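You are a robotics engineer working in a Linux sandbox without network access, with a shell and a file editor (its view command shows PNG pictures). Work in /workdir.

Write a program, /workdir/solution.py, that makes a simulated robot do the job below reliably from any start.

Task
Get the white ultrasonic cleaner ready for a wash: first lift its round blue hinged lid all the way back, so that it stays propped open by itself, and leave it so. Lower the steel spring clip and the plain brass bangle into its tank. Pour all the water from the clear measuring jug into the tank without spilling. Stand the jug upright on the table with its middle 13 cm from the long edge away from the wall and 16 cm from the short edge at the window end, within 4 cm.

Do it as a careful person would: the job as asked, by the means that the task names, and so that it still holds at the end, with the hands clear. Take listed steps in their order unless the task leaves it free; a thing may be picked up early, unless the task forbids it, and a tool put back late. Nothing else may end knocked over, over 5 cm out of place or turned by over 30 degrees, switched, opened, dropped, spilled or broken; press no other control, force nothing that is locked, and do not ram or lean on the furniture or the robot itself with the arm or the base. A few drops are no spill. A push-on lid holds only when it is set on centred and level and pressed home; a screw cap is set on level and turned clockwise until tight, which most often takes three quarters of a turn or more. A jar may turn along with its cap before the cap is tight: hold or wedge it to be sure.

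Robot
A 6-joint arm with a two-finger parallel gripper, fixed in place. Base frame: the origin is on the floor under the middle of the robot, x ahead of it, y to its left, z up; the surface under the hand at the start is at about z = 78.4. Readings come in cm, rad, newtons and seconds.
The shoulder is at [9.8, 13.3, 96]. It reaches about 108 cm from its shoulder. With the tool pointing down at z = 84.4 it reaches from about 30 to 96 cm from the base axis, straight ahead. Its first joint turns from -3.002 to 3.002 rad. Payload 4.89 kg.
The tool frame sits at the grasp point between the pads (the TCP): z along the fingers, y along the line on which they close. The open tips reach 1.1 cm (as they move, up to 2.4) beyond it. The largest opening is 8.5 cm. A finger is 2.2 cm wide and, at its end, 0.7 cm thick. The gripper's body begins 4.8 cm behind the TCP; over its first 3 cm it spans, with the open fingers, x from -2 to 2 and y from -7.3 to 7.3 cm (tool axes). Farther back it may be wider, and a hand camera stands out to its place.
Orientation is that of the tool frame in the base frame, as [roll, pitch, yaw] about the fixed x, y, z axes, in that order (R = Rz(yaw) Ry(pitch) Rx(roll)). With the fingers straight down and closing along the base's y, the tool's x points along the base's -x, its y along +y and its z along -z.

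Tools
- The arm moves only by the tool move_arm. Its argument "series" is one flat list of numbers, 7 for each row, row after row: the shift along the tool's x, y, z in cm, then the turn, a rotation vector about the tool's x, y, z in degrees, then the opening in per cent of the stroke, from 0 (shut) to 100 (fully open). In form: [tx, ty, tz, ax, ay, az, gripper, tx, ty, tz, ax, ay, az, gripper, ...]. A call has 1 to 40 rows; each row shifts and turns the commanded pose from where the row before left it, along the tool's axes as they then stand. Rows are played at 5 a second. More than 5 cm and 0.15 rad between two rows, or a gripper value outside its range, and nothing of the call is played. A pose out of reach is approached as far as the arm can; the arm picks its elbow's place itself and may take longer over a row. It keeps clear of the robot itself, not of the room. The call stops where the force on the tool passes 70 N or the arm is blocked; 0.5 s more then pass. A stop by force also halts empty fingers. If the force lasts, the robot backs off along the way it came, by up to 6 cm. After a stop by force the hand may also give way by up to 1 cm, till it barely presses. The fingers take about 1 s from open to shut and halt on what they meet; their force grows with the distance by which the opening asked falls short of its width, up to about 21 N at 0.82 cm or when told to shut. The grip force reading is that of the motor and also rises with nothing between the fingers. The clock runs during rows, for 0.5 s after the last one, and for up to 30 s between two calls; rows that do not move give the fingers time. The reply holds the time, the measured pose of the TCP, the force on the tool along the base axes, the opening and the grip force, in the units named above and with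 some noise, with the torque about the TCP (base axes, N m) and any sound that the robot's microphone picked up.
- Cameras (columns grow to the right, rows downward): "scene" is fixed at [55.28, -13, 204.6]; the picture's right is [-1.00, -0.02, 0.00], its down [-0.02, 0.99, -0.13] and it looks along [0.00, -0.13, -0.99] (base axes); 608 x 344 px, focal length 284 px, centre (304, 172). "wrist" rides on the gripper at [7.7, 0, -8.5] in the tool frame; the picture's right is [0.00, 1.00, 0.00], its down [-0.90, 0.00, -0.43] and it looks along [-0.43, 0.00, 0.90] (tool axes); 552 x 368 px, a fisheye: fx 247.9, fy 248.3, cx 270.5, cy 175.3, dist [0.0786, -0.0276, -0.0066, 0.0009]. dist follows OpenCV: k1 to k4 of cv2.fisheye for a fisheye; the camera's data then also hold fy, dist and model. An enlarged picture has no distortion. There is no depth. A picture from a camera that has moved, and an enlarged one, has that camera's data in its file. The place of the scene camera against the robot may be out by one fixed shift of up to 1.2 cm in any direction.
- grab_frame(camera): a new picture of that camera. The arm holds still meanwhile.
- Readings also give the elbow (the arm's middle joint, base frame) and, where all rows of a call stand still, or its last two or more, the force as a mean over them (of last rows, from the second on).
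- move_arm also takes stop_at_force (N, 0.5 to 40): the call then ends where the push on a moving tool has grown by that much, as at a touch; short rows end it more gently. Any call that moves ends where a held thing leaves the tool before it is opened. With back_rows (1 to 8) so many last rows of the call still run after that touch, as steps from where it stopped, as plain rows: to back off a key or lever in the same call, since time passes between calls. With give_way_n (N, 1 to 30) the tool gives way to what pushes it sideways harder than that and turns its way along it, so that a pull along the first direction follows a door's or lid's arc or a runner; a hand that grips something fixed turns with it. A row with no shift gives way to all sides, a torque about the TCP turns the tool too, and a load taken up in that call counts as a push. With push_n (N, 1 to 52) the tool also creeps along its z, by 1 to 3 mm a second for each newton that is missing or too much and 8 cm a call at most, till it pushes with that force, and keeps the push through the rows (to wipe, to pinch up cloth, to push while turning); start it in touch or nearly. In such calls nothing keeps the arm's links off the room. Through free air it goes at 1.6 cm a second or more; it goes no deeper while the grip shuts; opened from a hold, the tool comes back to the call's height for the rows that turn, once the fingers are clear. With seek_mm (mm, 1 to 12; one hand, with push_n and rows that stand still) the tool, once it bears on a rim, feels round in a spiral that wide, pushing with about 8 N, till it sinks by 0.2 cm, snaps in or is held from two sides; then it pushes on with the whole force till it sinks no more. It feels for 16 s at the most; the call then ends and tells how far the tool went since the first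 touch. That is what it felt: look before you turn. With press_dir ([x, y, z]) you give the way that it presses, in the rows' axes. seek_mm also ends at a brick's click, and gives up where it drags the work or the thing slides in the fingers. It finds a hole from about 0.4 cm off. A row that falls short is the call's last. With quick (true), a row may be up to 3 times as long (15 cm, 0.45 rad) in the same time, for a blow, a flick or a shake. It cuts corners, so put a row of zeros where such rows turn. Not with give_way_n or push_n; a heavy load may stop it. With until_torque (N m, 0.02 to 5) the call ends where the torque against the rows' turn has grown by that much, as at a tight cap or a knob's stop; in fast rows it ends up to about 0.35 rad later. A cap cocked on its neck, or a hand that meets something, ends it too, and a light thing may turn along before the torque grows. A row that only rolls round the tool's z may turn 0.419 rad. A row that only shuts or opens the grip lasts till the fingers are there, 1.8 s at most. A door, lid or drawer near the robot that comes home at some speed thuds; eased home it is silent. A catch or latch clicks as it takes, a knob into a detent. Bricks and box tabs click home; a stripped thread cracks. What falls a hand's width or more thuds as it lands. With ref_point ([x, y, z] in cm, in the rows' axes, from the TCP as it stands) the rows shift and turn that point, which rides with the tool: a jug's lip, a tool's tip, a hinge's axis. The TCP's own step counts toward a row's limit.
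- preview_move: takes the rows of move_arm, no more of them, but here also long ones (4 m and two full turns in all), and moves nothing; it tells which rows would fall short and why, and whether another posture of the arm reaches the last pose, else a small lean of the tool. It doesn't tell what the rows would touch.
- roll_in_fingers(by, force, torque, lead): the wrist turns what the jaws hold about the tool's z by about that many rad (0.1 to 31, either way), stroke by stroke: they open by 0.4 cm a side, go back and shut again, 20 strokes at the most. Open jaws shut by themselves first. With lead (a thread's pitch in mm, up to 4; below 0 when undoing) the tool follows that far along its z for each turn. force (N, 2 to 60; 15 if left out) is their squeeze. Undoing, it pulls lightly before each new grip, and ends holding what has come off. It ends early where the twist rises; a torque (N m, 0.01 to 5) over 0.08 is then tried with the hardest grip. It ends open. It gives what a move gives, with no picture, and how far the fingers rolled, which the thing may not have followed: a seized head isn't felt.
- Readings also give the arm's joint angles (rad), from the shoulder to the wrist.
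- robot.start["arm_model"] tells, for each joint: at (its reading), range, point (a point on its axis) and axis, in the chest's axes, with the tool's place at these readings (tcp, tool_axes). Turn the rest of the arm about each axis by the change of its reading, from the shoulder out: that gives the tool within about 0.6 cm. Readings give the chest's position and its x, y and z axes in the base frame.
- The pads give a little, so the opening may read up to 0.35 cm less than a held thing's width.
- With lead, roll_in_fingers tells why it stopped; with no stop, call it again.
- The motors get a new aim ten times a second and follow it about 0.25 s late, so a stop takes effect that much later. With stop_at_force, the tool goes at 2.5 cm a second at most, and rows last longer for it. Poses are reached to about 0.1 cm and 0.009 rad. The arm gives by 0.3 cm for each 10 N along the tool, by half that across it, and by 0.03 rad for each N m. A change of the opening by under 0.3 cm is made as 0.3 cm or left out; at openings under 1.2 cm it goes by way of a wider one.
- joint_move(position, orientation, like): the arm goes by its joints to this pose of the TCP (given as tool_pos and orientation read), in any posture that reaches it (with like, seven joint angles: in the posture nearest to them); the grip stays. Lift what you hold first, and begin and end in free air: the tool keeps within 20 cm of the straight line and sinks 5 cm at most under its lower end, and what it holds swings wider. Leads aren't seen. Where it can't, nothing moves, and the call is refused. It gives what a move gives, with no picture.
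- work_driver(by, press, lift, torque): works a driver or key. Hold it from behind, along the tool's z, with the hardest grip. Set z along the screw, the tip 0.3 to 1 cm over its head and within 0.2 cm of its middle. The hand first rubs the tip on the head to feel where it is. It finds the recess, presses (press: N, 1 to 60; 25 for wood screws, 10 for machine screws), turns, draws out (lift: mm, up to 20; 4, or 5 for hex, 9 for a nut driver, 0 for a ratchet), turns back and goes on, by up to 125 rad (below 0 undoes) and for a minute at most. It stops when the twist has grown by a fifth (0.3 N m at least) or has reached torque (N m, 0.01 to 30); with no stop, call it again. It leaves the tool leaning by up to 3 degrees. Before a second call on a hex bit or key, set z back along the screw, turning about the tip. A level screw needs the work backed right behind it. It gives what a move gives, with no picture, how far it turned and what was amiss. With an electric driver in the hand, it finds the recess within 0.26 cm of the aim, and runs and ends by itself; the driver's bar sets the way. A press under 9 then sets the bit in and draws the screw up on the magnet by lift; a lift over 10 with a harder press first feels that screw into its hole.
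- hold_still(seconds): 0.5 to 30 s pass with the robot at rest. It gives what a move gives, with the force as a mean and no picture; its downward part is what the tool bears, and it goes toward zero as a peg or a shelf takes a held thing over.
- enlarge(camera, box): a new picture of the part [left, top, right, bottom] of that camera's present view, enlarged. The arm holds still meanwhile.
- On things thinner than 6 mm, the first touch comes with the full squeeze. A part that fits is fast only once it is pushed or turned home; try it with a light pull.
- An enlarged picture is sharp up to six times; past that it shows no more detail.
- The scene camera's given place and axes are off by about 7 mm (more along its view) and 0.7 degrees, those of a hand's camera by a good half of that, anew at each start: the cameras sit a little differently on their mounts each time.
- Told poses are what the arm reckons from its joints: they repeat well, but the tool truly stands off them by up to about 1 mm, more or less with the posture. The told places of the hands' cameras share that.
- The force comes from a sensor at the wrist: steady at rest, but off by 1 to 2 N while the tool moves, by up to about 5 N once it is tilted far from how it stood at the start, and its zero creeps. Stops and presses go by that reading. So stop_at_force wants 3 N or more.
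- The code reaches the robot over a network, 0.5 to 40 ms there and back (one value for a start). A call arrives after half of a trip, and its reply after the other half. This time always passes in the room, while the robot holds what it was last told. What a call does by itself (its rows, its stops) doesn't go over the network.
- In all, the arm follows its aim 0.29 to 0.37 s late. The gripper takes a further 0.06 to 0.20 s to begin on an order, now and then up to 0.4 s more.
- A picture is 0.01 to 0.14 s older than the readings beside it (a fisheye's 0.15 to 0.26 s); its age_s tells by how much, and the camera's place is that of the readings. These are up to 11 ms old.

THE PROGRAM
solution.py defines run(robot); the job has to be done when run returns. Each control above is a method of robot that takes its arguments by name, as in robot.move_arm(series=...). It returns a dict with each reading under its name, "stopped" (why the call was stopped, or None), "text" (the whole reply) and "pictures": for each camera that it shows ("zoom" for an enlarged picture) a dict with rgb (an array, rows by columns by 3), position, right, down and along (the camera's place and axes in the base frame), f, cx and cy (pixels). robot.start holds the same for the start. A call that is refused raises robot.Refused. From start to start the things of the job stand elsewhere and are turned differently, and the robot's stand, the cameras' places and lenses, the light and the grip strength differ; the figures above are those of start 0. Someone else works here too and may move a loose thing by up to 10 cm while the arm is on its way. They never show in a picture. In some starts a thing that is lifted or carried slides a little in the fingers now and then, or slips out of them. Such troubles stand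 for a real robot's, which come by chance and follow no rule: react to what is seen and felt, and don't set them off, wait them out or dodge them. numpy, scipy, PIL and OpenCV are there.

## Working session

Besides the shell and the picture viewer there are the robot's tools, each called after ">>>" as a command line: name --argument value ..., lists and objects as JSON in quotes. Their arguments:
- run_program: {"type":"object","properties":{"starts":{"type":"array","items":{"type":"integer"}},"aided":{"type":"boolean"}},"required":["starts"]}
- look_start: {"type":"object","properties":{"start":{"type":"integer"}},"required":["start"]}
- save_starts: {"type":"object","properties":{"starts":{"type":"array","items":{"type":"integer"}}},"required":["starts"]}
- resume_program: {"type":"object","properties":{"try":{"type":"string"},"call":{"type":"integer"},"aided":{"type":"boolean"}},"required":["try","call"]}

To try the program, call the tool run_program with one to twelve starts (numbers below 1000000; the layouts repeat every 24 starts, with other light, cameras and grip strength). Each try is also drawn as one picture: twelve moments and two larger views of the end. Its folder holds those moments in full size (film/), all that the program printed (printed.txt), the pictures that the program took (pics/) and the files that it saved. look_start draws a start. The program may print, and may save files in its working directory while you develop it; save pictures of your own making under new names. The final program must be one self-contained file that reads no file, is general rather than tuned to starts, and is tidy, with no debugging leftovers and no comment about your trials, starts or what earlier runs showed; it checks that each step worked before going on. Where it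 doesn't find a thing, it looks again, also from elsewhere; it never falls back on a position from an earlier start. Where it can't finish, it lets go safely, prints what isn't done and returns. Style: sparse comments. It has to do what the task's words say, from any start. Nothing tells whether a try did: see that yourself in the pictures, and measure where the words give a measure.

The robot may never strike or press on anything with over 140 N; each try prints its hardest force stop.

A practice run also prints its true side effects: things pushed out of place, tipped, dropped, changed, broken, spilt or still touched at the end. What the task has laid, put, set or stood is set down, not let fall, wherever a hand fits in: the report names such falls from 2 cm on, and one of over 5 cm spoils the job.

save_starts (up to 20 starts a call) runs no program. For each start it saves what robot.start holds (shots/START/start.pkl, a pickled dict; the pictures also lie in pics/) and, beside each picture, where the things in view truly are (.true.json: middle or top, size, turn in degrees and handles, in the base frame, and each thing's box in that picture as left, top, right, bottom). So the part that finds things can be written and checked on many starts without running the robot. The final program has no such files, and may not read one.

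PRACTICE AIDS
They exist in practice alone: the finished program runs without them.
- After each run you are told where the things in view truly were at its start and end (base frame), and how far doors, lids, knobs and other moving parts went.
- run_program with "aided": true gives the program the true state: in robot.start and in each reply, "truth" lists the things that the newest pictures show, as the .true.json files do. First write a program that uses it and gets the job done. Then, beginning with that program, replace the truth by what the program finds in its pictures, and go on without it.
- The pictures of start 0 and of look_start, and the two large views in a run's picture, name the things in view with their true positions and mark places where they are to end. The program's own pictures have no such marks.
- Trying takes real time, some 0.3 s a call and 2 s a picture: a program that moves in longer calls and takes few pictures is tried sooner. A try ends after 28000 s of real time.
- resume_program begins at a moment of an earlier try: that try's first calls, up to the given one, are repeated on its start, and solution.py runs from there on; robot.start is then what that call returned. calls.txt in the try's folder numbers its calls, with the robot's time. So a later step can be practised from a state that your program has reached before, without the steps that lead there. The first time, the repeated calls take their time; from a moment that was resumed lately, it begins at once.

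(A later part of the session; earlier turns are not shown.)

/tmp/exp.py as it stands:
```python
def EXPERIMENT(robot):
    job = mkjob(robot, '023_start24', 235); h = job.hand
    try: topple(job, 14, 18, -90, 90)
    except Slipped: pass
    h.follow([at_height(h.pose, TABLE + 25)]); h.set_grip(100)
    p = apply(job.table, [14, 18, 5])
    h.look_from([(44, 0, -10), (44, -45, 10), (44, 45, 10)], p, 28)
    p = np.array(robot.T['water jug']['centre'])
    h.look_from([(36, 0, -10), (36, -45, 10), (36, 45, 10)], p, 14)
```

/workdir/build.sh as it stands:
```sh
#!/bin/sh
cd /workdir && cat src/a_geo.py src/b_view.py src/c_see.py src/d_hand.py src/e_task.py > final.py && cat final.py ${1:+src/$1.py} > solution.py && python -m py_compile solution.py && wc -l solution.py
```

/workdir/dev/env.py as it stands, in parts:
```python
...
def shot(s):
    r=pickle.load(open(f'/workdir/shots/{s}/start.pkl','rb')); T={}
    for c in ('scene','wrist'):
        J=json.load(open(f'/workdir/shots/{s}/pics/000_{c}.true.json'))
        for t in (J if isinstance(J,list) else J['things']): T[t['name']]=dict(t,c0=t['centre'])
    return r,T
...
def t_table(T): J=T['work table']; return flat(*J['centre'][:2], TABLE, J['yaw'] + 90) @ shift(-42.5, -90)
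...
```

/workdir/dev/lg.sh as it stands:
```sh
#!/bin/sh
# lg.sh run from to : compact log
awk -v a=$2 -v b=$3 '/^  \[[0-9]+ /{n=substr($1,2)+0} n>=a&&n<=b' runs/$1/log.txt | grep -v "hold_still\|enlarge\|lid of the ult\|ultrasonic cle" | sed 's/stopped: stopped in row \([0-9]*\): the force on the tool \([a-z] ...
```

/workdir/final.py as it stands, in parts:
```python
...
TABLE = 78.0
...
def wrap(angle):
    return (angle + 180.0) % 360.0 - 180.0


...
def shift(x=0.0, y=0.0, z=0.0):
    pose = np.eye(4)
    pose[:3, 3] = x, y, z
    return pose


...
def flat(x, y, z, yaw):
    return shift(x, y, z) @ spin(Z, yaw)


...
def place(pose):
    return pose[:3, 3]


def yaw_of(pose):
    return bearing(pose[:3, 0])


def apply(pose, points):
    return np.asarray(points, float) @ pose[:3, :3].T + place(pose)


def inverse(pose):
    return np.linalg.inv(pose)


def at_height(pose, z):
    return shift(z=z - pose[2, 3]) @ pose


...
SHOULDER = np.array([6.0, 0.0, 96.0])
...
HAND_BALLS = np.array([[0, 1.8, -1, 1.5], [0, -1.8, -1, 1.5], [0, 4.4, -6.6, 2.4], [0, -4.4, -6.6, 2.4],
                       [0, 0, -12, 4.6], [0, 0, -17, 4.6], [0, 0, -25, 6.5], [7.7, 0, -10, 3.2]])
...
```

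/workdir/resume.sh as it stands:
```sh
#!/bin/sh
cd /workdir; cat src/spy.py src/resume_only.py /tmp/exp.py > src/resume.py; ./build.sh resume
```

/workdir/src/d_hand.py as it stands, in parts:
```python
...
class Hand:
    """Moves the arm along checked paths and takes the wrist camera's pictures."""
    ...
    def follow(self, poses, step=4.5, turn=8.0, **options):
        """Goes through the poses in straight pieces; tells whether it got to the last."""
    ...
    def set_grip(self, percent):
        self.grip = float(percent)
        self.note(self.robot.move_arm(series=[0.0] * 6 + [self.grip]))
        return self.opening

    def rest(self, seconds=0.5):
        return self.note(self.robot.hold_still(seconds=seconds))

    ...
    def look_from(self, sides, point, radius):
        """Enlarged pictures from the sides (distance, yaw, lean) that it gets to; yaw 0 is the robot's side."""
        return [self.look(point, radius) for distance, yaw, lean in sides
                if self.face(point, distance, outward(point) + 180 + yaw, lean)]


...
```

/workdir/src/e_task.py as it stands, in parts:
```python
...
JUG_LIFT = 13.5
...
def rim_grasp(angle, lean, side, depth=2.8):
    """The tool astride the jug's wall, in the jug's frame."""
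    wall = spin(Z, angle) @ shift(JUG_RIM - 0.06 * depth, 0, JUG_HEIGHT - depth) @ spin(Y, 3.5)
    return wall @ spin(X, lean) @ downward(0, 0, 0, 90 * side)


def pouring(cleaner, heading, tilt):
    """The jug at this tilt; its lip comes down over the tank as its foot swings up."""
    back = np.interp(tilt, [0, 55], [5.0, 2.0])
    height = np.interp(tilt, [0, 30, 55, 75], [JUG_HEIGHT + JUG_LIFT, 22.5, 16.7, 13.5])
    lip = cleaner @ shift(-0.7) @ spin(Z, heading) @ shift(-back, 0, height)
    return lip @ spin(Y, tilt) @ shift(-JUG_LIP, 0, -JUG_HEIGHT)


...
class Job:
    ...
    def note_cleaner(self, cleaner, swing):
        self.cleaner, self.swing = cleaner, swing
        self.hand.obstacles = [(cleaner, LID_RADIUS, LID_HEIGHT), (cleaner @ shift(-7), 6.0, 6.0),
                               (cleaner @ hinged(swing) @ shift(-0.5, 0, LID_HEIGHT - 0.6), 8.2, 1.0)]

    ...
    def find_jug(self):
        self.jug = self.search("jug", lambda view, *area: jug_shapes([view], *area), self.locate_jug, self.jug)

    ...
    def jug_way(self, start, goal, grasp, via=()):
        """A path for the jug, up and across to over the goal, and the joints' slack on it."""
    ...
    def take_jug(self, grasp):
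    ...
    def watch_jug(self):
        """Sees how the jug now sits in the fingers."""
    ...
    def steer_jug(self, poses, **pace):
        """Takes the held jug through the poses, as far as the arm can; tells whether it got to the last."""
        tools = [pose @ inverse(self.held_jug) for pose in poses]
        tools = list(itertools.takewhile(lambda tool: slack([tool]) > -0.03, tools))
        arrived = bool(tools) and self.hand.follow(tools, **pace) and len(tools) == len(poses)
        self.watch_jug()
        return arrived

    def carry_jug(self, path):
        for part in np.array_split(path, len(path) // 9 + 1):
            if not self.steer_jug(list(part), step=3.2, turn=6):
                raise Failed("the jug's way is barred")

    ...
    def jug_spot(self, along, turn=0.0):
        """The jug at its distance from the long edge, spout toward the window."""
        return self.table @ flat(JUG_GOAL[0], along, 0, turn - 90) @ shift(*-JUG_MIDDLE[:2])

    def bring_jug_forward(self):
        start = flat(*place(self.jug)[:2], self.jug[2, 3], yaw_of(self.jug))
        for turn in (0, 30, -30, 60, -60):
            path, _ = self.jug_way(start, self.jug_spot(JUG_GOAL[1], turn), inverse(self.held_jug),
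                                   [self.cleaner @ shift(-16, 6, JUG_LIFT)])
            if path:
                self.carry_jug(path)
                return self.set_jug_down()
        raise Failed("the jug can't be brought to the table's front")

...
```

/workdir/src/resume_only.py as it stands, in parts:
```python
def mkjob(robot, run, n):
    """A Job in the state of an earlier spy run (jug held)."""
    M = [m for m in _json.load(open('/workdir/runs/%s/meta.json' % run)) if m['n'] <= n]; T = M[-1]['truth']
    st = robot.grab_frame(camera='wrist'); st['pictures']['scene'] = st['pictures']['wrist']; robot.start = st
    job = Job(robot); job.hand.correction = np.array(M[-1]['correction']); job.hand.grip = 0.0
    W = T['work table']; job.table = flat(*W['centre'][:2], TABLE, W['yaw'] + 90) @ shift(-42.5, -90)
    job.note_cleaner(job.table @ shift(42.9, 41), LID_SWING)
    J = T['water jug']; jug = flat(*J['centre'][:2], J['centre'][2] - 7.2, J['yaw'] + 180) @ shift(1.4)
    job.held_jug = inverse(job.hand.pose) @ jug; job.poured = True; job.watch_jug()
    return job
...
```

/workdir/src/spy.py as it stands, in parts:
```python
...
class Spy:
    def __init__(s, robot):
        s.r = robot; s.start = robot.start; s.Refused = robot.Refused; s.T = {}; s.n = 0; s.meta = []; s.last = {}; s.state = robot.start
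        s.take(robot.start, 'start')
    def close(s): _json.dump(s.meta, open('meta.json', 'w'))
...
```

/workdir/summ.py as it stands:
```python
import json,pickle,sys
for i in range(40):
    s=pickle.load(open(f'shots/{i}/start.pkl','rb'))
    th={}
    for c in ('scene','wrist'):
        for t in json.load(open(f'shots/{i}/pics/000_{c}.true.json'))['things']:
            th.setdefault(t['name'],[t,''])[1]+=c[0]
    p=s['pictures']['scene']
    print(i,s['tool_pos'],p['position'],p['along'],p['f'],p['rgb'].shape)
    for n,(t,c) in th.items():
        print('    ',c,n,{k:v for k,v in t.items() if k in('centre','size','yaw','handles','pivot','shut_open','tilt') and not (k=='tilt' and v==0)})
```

>>> resume_program --try "runs/023_start24" --call 235 --aided true

```text
start 24: the program crashed; ended at 409 s after 1 calls; force stops 0; side effects: jug is still touched; picture: runs/032_start24/film.png
truly, at the start (base frame, cm): lid of the ultrasonic cleaner middle [62.9, -24.0, 89.0], turned to -0.0 degrees (shut 0.0, open 102.0); ultrasonic cleaner middle [61.6, -24.0, 83.3], turned -90.0 degrees; brass bangle middle [39.5, -21.9, 78.4], turned 150.0 degrees; water jug middle [70.5, -45.7, 85.2], turned -63.0 degrees; work table middle [62.5, 25.0, 39.0], turned -90.0 degrees
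truly, at the end (base frame, cm): lid of the ultrasonic cleaner middle [72.7, -24.1, 97.2], turned to 102.0 degrees (shut 0.0, open 102.0); ultrasonic cleaner middle [61.6, -24.0, 83.3], turned -90.0 degrees; water jug middle [33.1, -48.3, 98.4], turned 87.0 degrees; work table middle [62.5, 25.0, 39.0], turned -90.0 degrees; lid middle [51.5, -48.5, 87.4], turned -90.0 degrees; lid middle [51.5, -39.0, 87.4], turned -90.0 degrees; jar of turquoise glass beads middle [51.5, -48.5, 82.9], turned -90.0 degrees; weighing cup middle [51.5, -58.0, 81.8], turned -90.0 degrees; jar of wooden beads middle [51.5, -39.0, 82.9], turned -90.0 degrees
truly, parts that move: lid of the ultrasonic cleaner turns from 0 (shut) to 102 (open) degrees: -0 at the start, -0 to 102 on the way, 102 at the end
Traceback (most recent call last):
  File "solution.py", line 1387, in run
    try: EXPERIMENT(spy)
         ~~~~~~~~~~^^^^^
  File "solution.py", line 1390, in EXPERIMENT
    job = mkjob(robot, '023_start24', 235); h = job.hand
  File "solution.py", line 1370, in mkjob
    job = Job(robot); job.hand.correction = np.array(M[-1]['correction']); job.hand.grip = 0.0
  File "solution.py", line 801, in __init__
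    self.hand = Hand(robot)
                ~~~~^^^^^^^
  File "solution.py", line 1348, in _hinit
    def _hinit(self, robot): _init(self, robot); _HAND.append(self)
                             ~~~~~^^^^^^^^^^^^^
  File "solution.py", line 606, in __init__
    self.fisheye = View(robot.start["pictures"]["wrist"], opening=robot.start["opening"])
                                                                  ~~~~~~~~~~~^^^^^^^^^^^
KeyError: 'opening'
```

```bash
cd /workdir; sed -i "s/st = robot.grab_frame(camera='wrist');/st = dict(robot.hold_still(seconds=0.5), pictures=robot.grab_frame(camera='wrist')['pictures']);/" src/resume_only.py; sed -i "s/s.take(robot.start, 'start')/s.take(robot.start, 'start') if 'tool_pos' in robot.start else None/" src/spy.py; ./resume.sh
```

```text
1397 solution.py
```

>>> resume_program --try "runs/023_start24" --call 234 --aided true

```text
start 24: the program ran to its end; ended at 465 s after 36 calls; force stops 0; side effects: jug was dropped, not set down; picture: runs/033_start24/film.png
truly, at the start (base frame, cm): lid of the ultrasonic cleaner middle [62.9, -24.0, 89.0], turned to -0.0 degrees (shut 0.0, open 102.0); ultrasonic cleaner middle [61.6, -24.0, 83.3], turned -90.0 degrees; brass bangle middle [39.5, -21.9, 78.4], turned 150.0 degrees; water jug middle [70.5, -45.7, 85.2], turned -63.0 degrees; work table middle [62.5, 25.0, 39.0], turned -90.0 degrees
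truly, at the end (base frame, cm): lid of the ultrasonic cleaner middle [72.7, -24.1, 97.2], turned to 102.0 degrees (shut 0.0, open 102.0); ultrasonic cleaner middle [61.6, -24.0, 83.3], turned -90.0 degrees; water jug middle [33.3, -38.0, 85.2], turned -37.0 degrees; work table middle [62.5, 25.0, 39.0], turned -90.0 degrees; lid middle [51.5, -39.0, 87.4], turned -90.0 degrees; lid middle [51.5, -48.5, 87.4], turned -90.0 degrees; jar of wooden beads middle [51.5, -39.0, 82.9], turned -90.0 degrees; jar of turquoise glass beads middle [51.5, -48.5, 82.9], turned -90.0 degrees; start key of the ultrasonic cleaner middle [53.3, -24.0, 83.1], slid to -0.0 (shut 0.0, open 0.2)
truly, parts that move: lid of the ultrasonic cleaner turns from 0 (shut) to 102 (open) degrees: -0 at the start, -0 to 102 on the way, 102 at the end; start key of the ultrasonic cleaner slides from 0 (shut) to 2 (open) mm: -0 at the start, -0 to -0 on the way, -0 at the end; bead scale tare button slides from 0 (shut) to 2 (open) mm: -0 at the start, -0 to -0 on the way, -0 at the end
```

```bash
cd /workdir; dev/lg.sh 033_start24 0 18 | head -30
```

```text
[0 start: t408.8 [27.51, -49.3, 103.01] op 0.56]
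water jug [33.1, -48.1, 98.5] yaw 88.0 tilt 0 | in tool [2.4 5.3 4.3]
[2 grab_frame: t409.8 [27.51, -49.3, 103.01] op 0.56]
track_jug @watch_jug (<3.17 4.89 11.63 y-177.8 t163> 0.63)
[5 steer_jug t415.4 [34.24, -41.53, 103.3] op 0.56]
water jug [35.4, -47.1, 98.6] yaw -2.0 tilt 4 | in tool [2.4 5.4 4.5]
water jug [35.3, -47.1, 98.6] yaw -2.0 tilt 4 | in tool [2.3 5.4 4.5]
track_jug @watch_jug (<2.64 4.87 11.69 y-179.4 t165> 0.65)
[8 steer_jug t420.1 [34.26, -34.48, 86.08] op 0.56]
water jug [35.4, -41.6, 87.4] yaw -3.0 tilt 50 | in tool [2.3 5.3 4.5]
track_jug @watch_jug (<2.54 4.88 11.65 y-179.3 t166> 0.55)
[11  t423.3 [34.27, -34.49, 86.08] op 2.60]
water jug [38.1, -40.7, 85.7] yaw 9.0 tilt 51 | in tool [5.  3.5 4.1]
[12  t424.4 [36.24, -28.3, 90.76] op 2.60]
water jug [37.4, -37.4, 86.1] yaw -12.0 tilt 40 | in tool [3.6 1.7 9.5]
[13  t425.6 [36.24, -28.31, 90.72] op 0.48]
water jug [34.2, -38.7, 90.3] yaw -37.0 tilt 53 | in tool [0.1 5.9 8.8]
track_jug @watch_jug (<-1.55 4.62 12.25 y-178.1 t174> 0.36)
[17  t431.3 [36.27, -28.27, 103.04] op 0.48]
water jug [34.3, -38.6, 102.6] yaw -37.0 tilt 52 | in tool [0.1 5.9 8.7]
[18  t433.2 [36.28, -28.29, 103.02] op 8.48] heard=thud
water jug [33.3, -38.0, 85.2] yaw -37.0 tilt 0 | in tool [ 1.8 -8.5 18.6]
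```

```bash
cd /workdir; cat > /tmp/exp.py <<'E'
def EXPERIMENT(robot):
    job = mkjob(robot, '023_start24', 235); h = job.hand
    for k, (op, z) in enumerate(((11, 9.5), (14, 9.5), (18, 9.5), (12, 13), (16, 13))):
        goal = job.table @ flat(14, 18, JUG_LIFT, -180)
        job.carry_jug(job.jug_way(flat(*place(job.jug), yaw_of(job.jug)), goal, inverse(job.held_jug))[0])
        job.steer_jug([at_height(goal, TABLE + z)])
        h.set_grip(op); h.rest(2); t = robot.T['water jug']
        print(op, z, apply(inverse(job.table), t['centre']).round(1), t['yaw'], t['tilt'], h.opening)
        h.set_grip(50); h.follow([at_height(h.pose, TABLE + 28)]); job.held_jug = None
        t = robot.T['water jug']; print('   ', apply(inverse(job.table), t['centre']).round(1), t['yaw'], t['tilt'])
        if t['tilt'] > 10: break
        job.jug = flat(*t['centre'][:2], TABLE, 0); job.find_jug()
        if not job.take_jug(rim_grasp(-90, 28, -1)): return
        job.watch_jug()
    h.set_grip(100)
    h.look_from([(44, 0, -10), (44, -45, 10), (44, 45, 10)], apply(job.table, [14, 18, 5]), 28)
    h.look_from([(36, 0, -10), (36, -45, 10), (36, 45, 10)], np.array(robot.T['water jug']['centre']), 14)
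E
./resume.sh
```

```text
1405 solution.py
```

>>> resume_program --try "runs/023_start24" --call 234 --aided true

```text
start 24: the program ran to its end; ended at 708 s after 168 calls; force stops 0; side effects: none; picture: runs/034_start24/film.png
truly, at the start (base frame, cm): lid of the ultrasonic cleaner middle [62.9, -24.0, 89.0], turned to -0.0 degrees (shut 0.0, open 102.0); ultrasonic cleaner middle [61.6, -24.0, 83.3], turned -90.0 degrees; brass bangle middle [39.5, -21.9, 78.4], turned 150.0 degrees; water jug middle [70.5, -45.7, 85.2], turned -63.0 degrees; work table middle [62.5, 25.0, 39.0], turned -90.0 degrees
truly, at the end (base frame, cm): lid of the ultrasonic cleaner middle [72.7, -24.1, 97.2], turned to 102.0 degrees (shut 0.0, open 102.0); ultrasonic cleaner middle [61.6, -24.0, 83.3], turned -90.0 degrees; water jug middle [32.6, -37.4, 85.2], turned -8.0 degrees; work table middle [62.5, 25.0, 39.0], turned -90.0 degrees; lid middle [51.5, -39.0, 87.4], turned -90.0 degrees; lid middle [51.5, -48.5, 87.4], turned -90.0 degrees; jar of wooden beads middle [51.5, -39.0, 82.9], turned -90.0 degrees; jar of turquoise glass beads middle [51.5, -48.5, 82.9], turned -90.0 degrees; start key of the ultrasonic cleaner middle [53.3, -24.0, 83.1], slid to -0.0 (shut 0.0, open 0.2)
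truly, parts that move: lid of the ultrasonic cleaner turns from 0 (shut) to 102 (open) degrees: -0 at the start, -0 to 102 on the way, 102 at the end; start key of the ultrasonic cleaner slides from 0 (shut) to 2 (open) mm: -0 at the start, -0 to -0 on the way, -0 at the end
11 9.5 [14.9 22.4  7.2] 3.0 0 0.99
    [14.9 22.4  7.2] 3.0 0
14 9.5 [13.6 22.   7.2] -5.0 0 1.25
    [13.6 22.   7.2] -5.0 0
18 9.5 [14.6 21.9  7.2] 1.0 0 1.53
    [14.6 21.9  7.2] 1.0 0
12 13 [13.9 21.   7.2] -5.0 0 0.99
    [13.9 21.   7.2] -5.0 0
16 13 [12.9 26.3  7.2] -5.0 0 1.32
    [12.9 26.3  7.2] -5.0 0
```

```bash
cd /workdir; cat > dev/p2.py <<'E'
exec(open('/workdir/dev/env.py').read()); exec(open('/workdir/src/e_task.py').read())
seen=set()
for s in range(24):
    r,T=shot(s); F=t_table(T); key=tuple(apply(inverse(F),SHOULDER)[:2].round(0))+(round(yaw_of(F)),)
    if key in seen: continue
    seen.add(key)
    j=Job.__new__(Job); j.hand=Hand.__new__(Hand); j.table=F; j.note_cleaner(F@shift(42.9,41),102); out=[]
    for lean in (28,12):
      for turn in (-90,-60,-120,0,90):
        g=rim_grasp(-90,lean,-1); st=pouring(j.cleaner,-90,0)
        p,room=j.jug_way(st,j.jug_spot(16,turn),g,[j.cleaner@shift(-16,6,JUG_LIFT)])
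        out.append('%d:%.2f(%d)'%(turn,room,0 if not p else sum(wrap(yaw_of(b)-yaw_of(a)) for a,b in zip(p,p[1:]))))
    print(s,[int(k) for k in key],*out)
g=j.jug_spot(16,-90)@rim_grasp(-90,28,-1)
print(np.c_[apply(inverse(F)@g,HAND_BALLS[:,:3]).round(1),HAND_BALLS[:,3]])
E
python dev/p2.py
```

```text
0 [-14, 65, 0] -90:0.51(-89) -60:0.48(-59) -120:0.31(-119) 0:0.41(0) 90:0.36(89) -90:0.56(-89) -60:0.55(-59) -120:0.42(-119) 0:0.53(0) 90:0.53(89)
1 [-21, 71, 45] -90:0.67(-89) -60:0.65(-59) -120:0.26(-119) 0:0.59(0) 90:0.54(89) -90:0.73(-89) -60:0.72(-59) -120:0.36(-119) 0:0.71(0) 90:0.71(89)
2 [-14, 70, 0] -90:0.52(-89) -60:0.50(-59) -120:0.34(-119) 0:0.45(0) 90:0.41(89) -90:0.59(-89) -60:0.58(-59) -120:0.46(-119) 0:0.57(0) 90:0.57(89)
3 [-26, 61, 45] -90:0.60(-89) -60:0.74(-59) -120:0.12(-119) 0:0.53(0) 90:0.55(89) -90:0.75(-89) -60:0.75(-59) -120:0.21(-119) 0:0.68(0) 90:0.73(89)
5 [-21, 66, 45] -90:0.66(-89) -60:0.63(-59) -120:0.22(-119) 0:0.55(0) 90:0.49(89) -90:0.70(-89) -60:0.69(-59) -120:0.32(-119) 0:0.67(0) 90:0.66(89)
7 [-21, 61, 45] -90:0.66(-89) -60:0.63(-59) -120:0.18(-119) 0:0.44(0) 90:0.45(89) -90:0.68(-89) -60:0.65(-59) -120:0.28(-119) 0:0.60(0) 90:0.62(89)
12 [-26, 66, 45] -90:0.66(-89) -60:0.75(-59) -120:0.17(-119) 0:0.63(0) 90:0.59(89) -90:0.80(-89) -60:0.80(-59) -120:0.26(-119) 0:0.77(0) 90:0.77(89)
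15 [-26, 71, 45] -90:0.70(-89) -60:0.77(-59) -120:0.20(-119) 0:0.70(0) 90:0.65(89) -90:0.84(-89) -60:0.84(-59) -120:0.30(-119) 0:0.82(0) 90:0.81(89)
21 [-14, 75, 0] -90:0.55(-89) -60:0.53(-59) -120:0.37(-119) 0:0.49(0) 90:0.46(89) -90:0.64(-89) -60:0.63(-59) -120:0.49(-119) 0:0.63(0) 90:0.63(89)
[[-40.7   8.   12.6   1.5]
 [-38.2  10.5  12.4   1.5]
 [-40.5   4.5  17.7   2.4]
 [-34.3  10.7  17.1   2.4]
 [-35.4   6.   22.2   4.6]
 [-33.5   4.5  26.6   4.6]
 [-30.6   2.2  33.6   6.5]
 [-31.5   1.6  16.8   3.2]]
```

```bash
cd /workdir; python - <<'E'
def edit(p,pairs):
    s=open(p).read()
    for a,b in pairs:
        assert s.count(a)==1,(a,s.count(a)); s=s.replace(a,b)
    open(p,'w').write(s)
edit('src/e_task.py',[('''    def bring_jug_forward(self):
        start = flat(*place(self.jug)[:2], self.jug[2, 3], yaw_of(self.jug))
        for turn in (0, 30, -30, 60, -60):
''','''    def bring_jug_forward(self):
        """Sets the held jug at its place, with the pinched side turned away from the table's edges."""
        start = flat(*place(self.jug), yaw_of(self.jug))
        for turn in (-90, -60, -30, 0, 30, 60):
'''),('''"""The jug at its distance from the long edge, spout toward the window."""''','''"""The jug at its distance from the long edge; with no turn, its spout is toward the window."""''')])
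E
./build.sh spy; cat dev/near.py | head -30
```

```text
1364 solution.py
exec(open('/workdir/dev/env.py').read())
skip=('work table','brass bangle','spring clip','ultrasonic cleaner','water jug')
for f in sorted(sum((glob.glob(f'/workdir/runs/{p}/paths.json') for p in sys.argv[1:]),[])):
    d=f.split('/')[-2]; T=meta(d)[-1]['truth']; P=json.load(open(f)); best={}
    F=t_table(T); um=(0,'')
    for p in P:
        poses=np.array(p['path']); C=np.concatenate([apply(q,HAND_BALLS[:,:3]) for q in poses]); R=np.tile(HAND_BALLS[:,3],len(poses))
        L=apply(inverse(F),C); um=max(um,(float((L[:,0]+R).max()),p['tag']))
        for k,t in T.items():
            if k in skip or not t.get('size') or t['foot_top_z'][1]<83: continue
            l=np.abs(apply(inverse(flat(*t['centre'],t['yaw'])),C))
            size=np.array(t['size']); size=size[[1,0,2]] if k=='desk lamp' and 0 else size
            g=float((np.linalg.norm(np.maximum(l-size/2,0),axis=1)-R).min())
            if g<best.get(k,(99,))[0]: best[k]=(g,p['tag'])
    print(d,'umax %.0f %s'%um,[(k[:14],round(g,1),tag) for k,(g,tag) in sorted(best.items(),key=lambda x:x[1][0])[:3]])
```

>>> run_program --starts '[24,52,54,63]' --aided true

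```text
start 24: the program ran to its end; ended at 464 s after 256 calls; force stops 0; side effects: none; picture: runs/035_start24/film.png
truly, at the start (base frame, cm): lid of the ultrasonic cleaner middle [62.9, -24.0, 89.0], turned to -0.0 degrees (shut 0.0, open 102.0); ultrasonic cleaner middle [61.6, -24.0, 83.3], turned -90.0 degrees; brass bangle middle [39.5, -21.9, 78.4], turned 150.0 degrees; water jug middle [70.5, -45.7, 85.2], turned -63.0 degrees; work table middle [62.5, 25.0, 39.0], turned -90.0 degrees
truly, at the end (base frame, cm): lid of the ultrasonic cleaner middle [72.8, -24.0, 97.2], turned to 102.0 degrees (shut 0.0, open 102.0); ultrasonic cleaner middle [61.6, -24.0, 83.3], turned -90.0 degrees; water jug middle [33.5, -49.1, 85.2], turned -6.0 degrees; work table middle [62.5, 25.0, 39.0], turned -90.0 degrees; lid middle [51.5, -39.0, 87.4], turned -90.0 degrees; start key of the ultrasonic cleaner middle [53.3, -24.0, 83.1], slid to -0.0 (shut 0.0, open 0.2); jar of wooden beads middle [51.5, -39.0, 82.9], turned -90.0 degrees; lid middle [51.5, -48.5, 87.4], turned -90.0 degrees; bead scale tare button middle [50.4, -9.0, 80.3], slid to -0.0 (shut 0.0, open 0.2); jar of turquoise glass beads middle [51.5, -48.5, 82.9], turned -90.0 degrees; bead scale middle [59.0, -3.5, 79.3], turned -90.0 degrees
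truly, parts that move: lid of the ultrasonic cleaner turns from 0 (shut) to 102 (open) degrees: -0 at the start, -0 to 102 on the way, 102 at the end; start key of the ultrasonic cleaner slides from 0 (shut) to 2 (open) mm: -0 at the start, -0 to -0 on the way, -0 at the end; bead scale tare button slides from 0 (shut) to 2 (open) mm: -0 at the start, -0 to -0 on the way, -0 at the end; tray of the UV lamp slides from 0 (shut) to 92 (open) mm: 0 at the start, 0 to 0 on the way, 0 at the end; start key of the UV lamp slides from 0 (shut) to 2 (open) mm: -0 at the start, -0 to -0 on the way, -0 at the end; jaw of the spring clip turns from 0 (shut) to 32 (open) degrees: -0 at the start, -0 to -0 on the way, -0 at the end; desk lamp switch slides from 0 (shut) to 2 (open) mm: -0 at the start, -0 to -0 on the way, -0 at the end
Done: the lid stands open, the clip, the bangle and the water are in the tank, and the jug is at its place.

start 52: the program ran to its end; ended at 391 s after 223 calls; force stops 0; side effects: none; picture: runs/035_start52/film.png
truly, at the start (base frame, cm): lid of the ultrasonic cleaner middle [62.9, -24.0, 89.0], turned to -0.0 degrees (shut 0.0, open 102.0); ultrasonic cleaner middle [61.6, -24.0, 83.3], turned -90.0 degrees; brass bangle middle [28.0, -30.5, 78.4], turned 5.0 degrees; water jug middle [68.4, -55.8, 85.2], turned 104.0 degrees; work table middle [62.5, 25.0, 39.0], turned -90.0 degrees
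truly, at the end (base frame, cm): lid of the ultrasonic cleaner middle [72.6, -24.0, 97.2], turned to 100.8 degrees (shut 0.0, open 102.0); ultrasonic cleaner middle [61.6, -24.0, 83.3], turned -90.0 degrees; water jug middle [33.6, -48.8, 85.2], turned 3.0 degrees; work table middle [62.5, 25.0, 39.0], turned -90.0 degrees; lid middle [51.5, -39.0, 87.4], turned -90.0 degrees; start key of the ultrasonic cleaner middle [53.3, -24.0, 83.1], slid to -0.0 (shut 0.0, open 0.2); jar of wooden beads middle [51.5, -39.0, 82.9], turned -90.0 degrees; lid middle [51.5, -48.5, 87.4], turned -90.0 degrees; bead scale tare button middle [50.4, -9.0, 80.3], slid to -0.0 (shut 0.0, open 0.2); jar of turquoise glass beads middle [51.5, -48.5, 82.9], turned -90.0 degrees; bead scale middle [59.0, -3.5, 79.3], turned -90.0 degrees
truly, parts that move: lid of the ultrasonic cleaner turns from 0 (shut) to 102 (open) degrees: -0 at the start, -0 to 102 on the way, 100.8 at the end; start key of the ultrasonic cleaner slides from 0 (shut) to 2 (open) mm: -0 at the start, -0 to -0 on the way, -0 at the end; bead scale tare button slides from 0 (shut) to 2 (open) mm: -0 at the start, -0 to -0 on the way, -0 at the end; tray of the UV lamp slides from 0 (shut) to 92 (open) mm: 0 at the start, 0 to 0 on the way, 0 at the end; start key of the UV lamp slides from 0 (shut) to 2 (open) mm: -0 at the start, -0 to -0 on the way, -0 at the end; jaw of the spring clip turns from 0 (shut) to 32 (open) degrees: -0 at the start, -0 to -0 on the way, -0 at the end; desk lamp switch slides from 0 (shut) to 2 (open) mm: -0 at the start, -0 to -0 on the way, -0 at the end
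Done: the lid stands open, the clip, the bangle and the water are in the tank, and the jug is at its place.

start 54: the program ran to its end; ended at 457 s after 256 calls; force stops 0; side effects: none; picture: runs/035_start54/film.png
truly, at the start (base frame, cm): lid of the ultrasonic cleaner middle [68.5, 27.5, 89.0], turned to -0.0 degrees (shut 0.0, open 102.0); ultrasonic cleaner middle [67.6, 26.6, 83.3], turned -45.0 degrees; brass bangle middle [53.7, -0.7, 78.4], turned -68.0 degrees; water jug middle [99.2, 9.4, 85.2], turned -140.0 degrees; work table middle [33.6, 61.9, 39.0], turned -45.0 degrees
truly, at the end (base frame, cm): lid of the ultrasonic cleaner middle [75.5, 34.5, 97.2], turned to 102.0 degrees (shut 0.0, open 102.0); ultrasonic cleaner middle [67.6, 26.7, 83.3], turned -45.0 degrees; water jug middle [65.5, -10.6, 85.2], turned 47.0 degrees; work table middle [33.6, 61.9, 39.0], turned -45.0 degrees; lid middle [71.1, 8.9, 87.4], turned -45.0 degrees; start key of the ultrasonic cleaner middle [61.7, 20.9, 83.1], slid to -0.0 (shut 0.0, open 0.2); jar of wooden beads middle [71.1, 8.9, 82.9], turned -45.0 degrees; lid middle [77.8, 2.2, 87.4], turned -45.0 degrees; bead scale tare button middle [49.1, 29.3, 80.3], slid to -0.0 (shut 0.0, open 0.2); jar of turquoise glass beads middle [77.8, 2.2, 82.9], turned -45.0 degrees; bead scale middle [51.2, 39.3, 79.3], turned -45.0 degrees
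truly, parts that move: lid of the ultrasonic cleaner turns from 0 (shut) to 102 (open) degrees: -0 at the start, -0 to 102 on the way, 102 at the end; start key of the ultrasonic cleaner slides from 0 (shut) to 2 (open) mm: -0 at the start, -0 to -0 on the way, -0 at the end; bead scale tare button slides from 0 (shut) to 2 (open) mm: -0 at the start, -0 to -0 on the way, -0 at the end; tray of the UV lamp slides from 0 (shut) to 92 (open) mm: 0 at the start, 0 to 0 on the way, 0 at the end; start key of the UV lamp slides from 0 (shut) to 2 (open) mm: -0 at the start, -0 to -0 on the way, -0 at the end; jaw of the spring clip turns from 0 (shut) to 32 (open) degrees: -0 at the start, -0 to -0 on the way, -0 at the end; desk lamp switch slides from 0 (shut) to 2 (open) mm: -0 at the start, -0 to -0 on the way, -0 at the end
Done: the lid stands open, the clip, the bangle and the water are in the tank, and the jug is at its place.

start 63: the program ran to its end; ended at 455 s after 256 calls; force stops 0; side effects: none; picture: runs/035_start63/film.png
truly, at the start (base frame, cm): lid of the ultrasonic cleaner middle [75.6, 27.5, 89.0], turned to -0.0 degrees (shut 0.0, open 102.0); spring clip middle [48.9, 72.0, 78.8], turned -45.0 degrees; ultrasonic cleaner middle [74.7, 26.6, 83.3], turned -45.0 degrees; brass bangle middle [48.4, 5.4, 78.4], turned -35.0 degrees; water jug middle [99.3, 8.7, 85.2], turned -140.0 degrees; work table middle [40.7, 61.9, 39.0], turned -45.0 degrees
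truly, at the end (base frame, cm): lid of the ultrasonic cleaner middle [82.5, 34.5, 97.2], turned to 102.0 degrees (shut 0.0, open 102.0); ultrasonic cleaner middle [74.6, 26.7, 83.3], turned -45.0 degrees; water jug middle [72.4, -11.1, 85.2], turned 41.0 degrees; work table middle [40.7, 61.9, 39.0], turned -45.0 degrees; lid middle [78.1, 8.8, 87.4], turned -45.0 degrees; start key of the ultrasonic cleaner middle [68.7, 20.9, 83.1], slid to -0.0 (shut 0.0, open 0.2); jar of wooden beads middle [78.1, 8.8, 82.9], turned -45.0 degrees; lid middle [84.9, 2.1, 87.4], turned -45.0 degrees; bead scale tare button middle [56.1, 29.3, 80.3], slid to -0.0 (shut 0.0, open 0.2); jar of turquoise glass beads middle [84.9, 2.1, 82.9], turned -45.0 degrees; bead scale middle [58.3, 39.2, 79.3], turned -45.0 degrees
truly, parts that move: lid of the ultrasonic cleaner turns from 0 (shut) to 102 (open) degrees: -0 at the start, -0 to 102 on the way, 102 at the end; start key of the ultrasonic cleaner slides from 0 (shut) to 2 (open) mm: -0 at the start, -0 to -0 on the way, -0 at the end; bead scale tare button slides from 0 (shut) to 2 (open) mm: -0 at the start, -0 to -0 on the way, -0 at the end; tray of the UV lamp slides from 0 (shut) to 92 (open) mm: 0 at the start, 0 to 0 on the way, 0 at the end; start key of the UV lamp slides from 0 (shut) to 2 (open) mm: -0 at the start, -0 to -0 on the way, -0 at the end; jaw of the spring clip turns from 0 (shut) to 32 (open) degrees: -0 at the start, -0 to -0 on the way, -0 at the end; desk lamp switch slides from 0 (shut) to 2 (open) mm: -0 at the start, -0 to -0 on the way, -0 at the end
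Done: the lid stands open, the clip, the bangle and the water are in the tank, and the jug is at its place.
```

```bash
cd /workdir && cat build.sh && ./build.sh && wc -l solution.py && awk 'length>120' solution.py | head && python -c "import ast;ast.parse(open('solution.py').read())" && ls
```

```text
#!/bin/sh
cd /workdir && cat src/a_geo.py src/b_view.py src/c_see.py src/d_hand.py src/e_task.py > final.py && cat final.py ${1:+src/$1.py} > solution.py && python -m py_compile solution.py && wc -l solution.py
1283 solution.py
1283 solution.py
__pycache__
build.sh
dev
fault.sh
final.py
pics
resume.sh
runs
shots
solution.py
src
start0
summ.py
```

```bash
cd /workdir && python dev/near.py '035_*' 2>&1 | tail -40; python dev/summ.py '035_*' 2>&1 | tail -60
```

```text
035_start24 umax 64 take:clip [('lid', 3.1, 'steer_jug'), ('jar of turquoi', 3.4, 'steer_jug'), ('jar of wooden ', 4.3, 'steer_jug')]
035_start52 umax 64 take:clip [('jar of wooden ', 3.4, 'set_jug_down'), ('jar of turquoi', 3.6, 'set_jug_down'), ('lid', 4.0, 'set_jug_down')]
035_start54 umax 64 take:clip [('lid', 2.8, 'steer_jug'), ('jar of turquoi', 3.1, 'steer_jug'), ('jar of wooden ', 4.0, 'steer_jug')]
035_start63 umax 64 take:clip [('lid', 3.4, 'take_jug'), ('jar of turquoi', 3.6, 'take_jug'), ('jar of wooden ', 4.5, 'set_jug_down')]
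035_start24 OK | corner x2 u@36 -0.14 v 0.29 | jug [13.5 15.9] t0 | grip 78.86 rel 84.89,85.04 tint 0.08 ch  takes 2/2
035_start52 OK | corner x2 u@36 -0.13 v 0.24 | jug [13.6 16.2] t0 | grip 78.8 rel 84.99,85.82 tint 0.08 ch  takes 2/1
035_start54 OK | corner x2 u@36 -0.02 v 0.26 | jug [13.8 16.2] t0 | grip 79.61 rel 84.95,86.02 tint 0.08 ch  takes 2/2
035_start63 OK | corner x2 u@36 -0.25 v 0.10 | jug [13.3 16. ] t0 | grip 78.84 rel 84.94,85.11 tint 0.09 ch  takes 2/2
```

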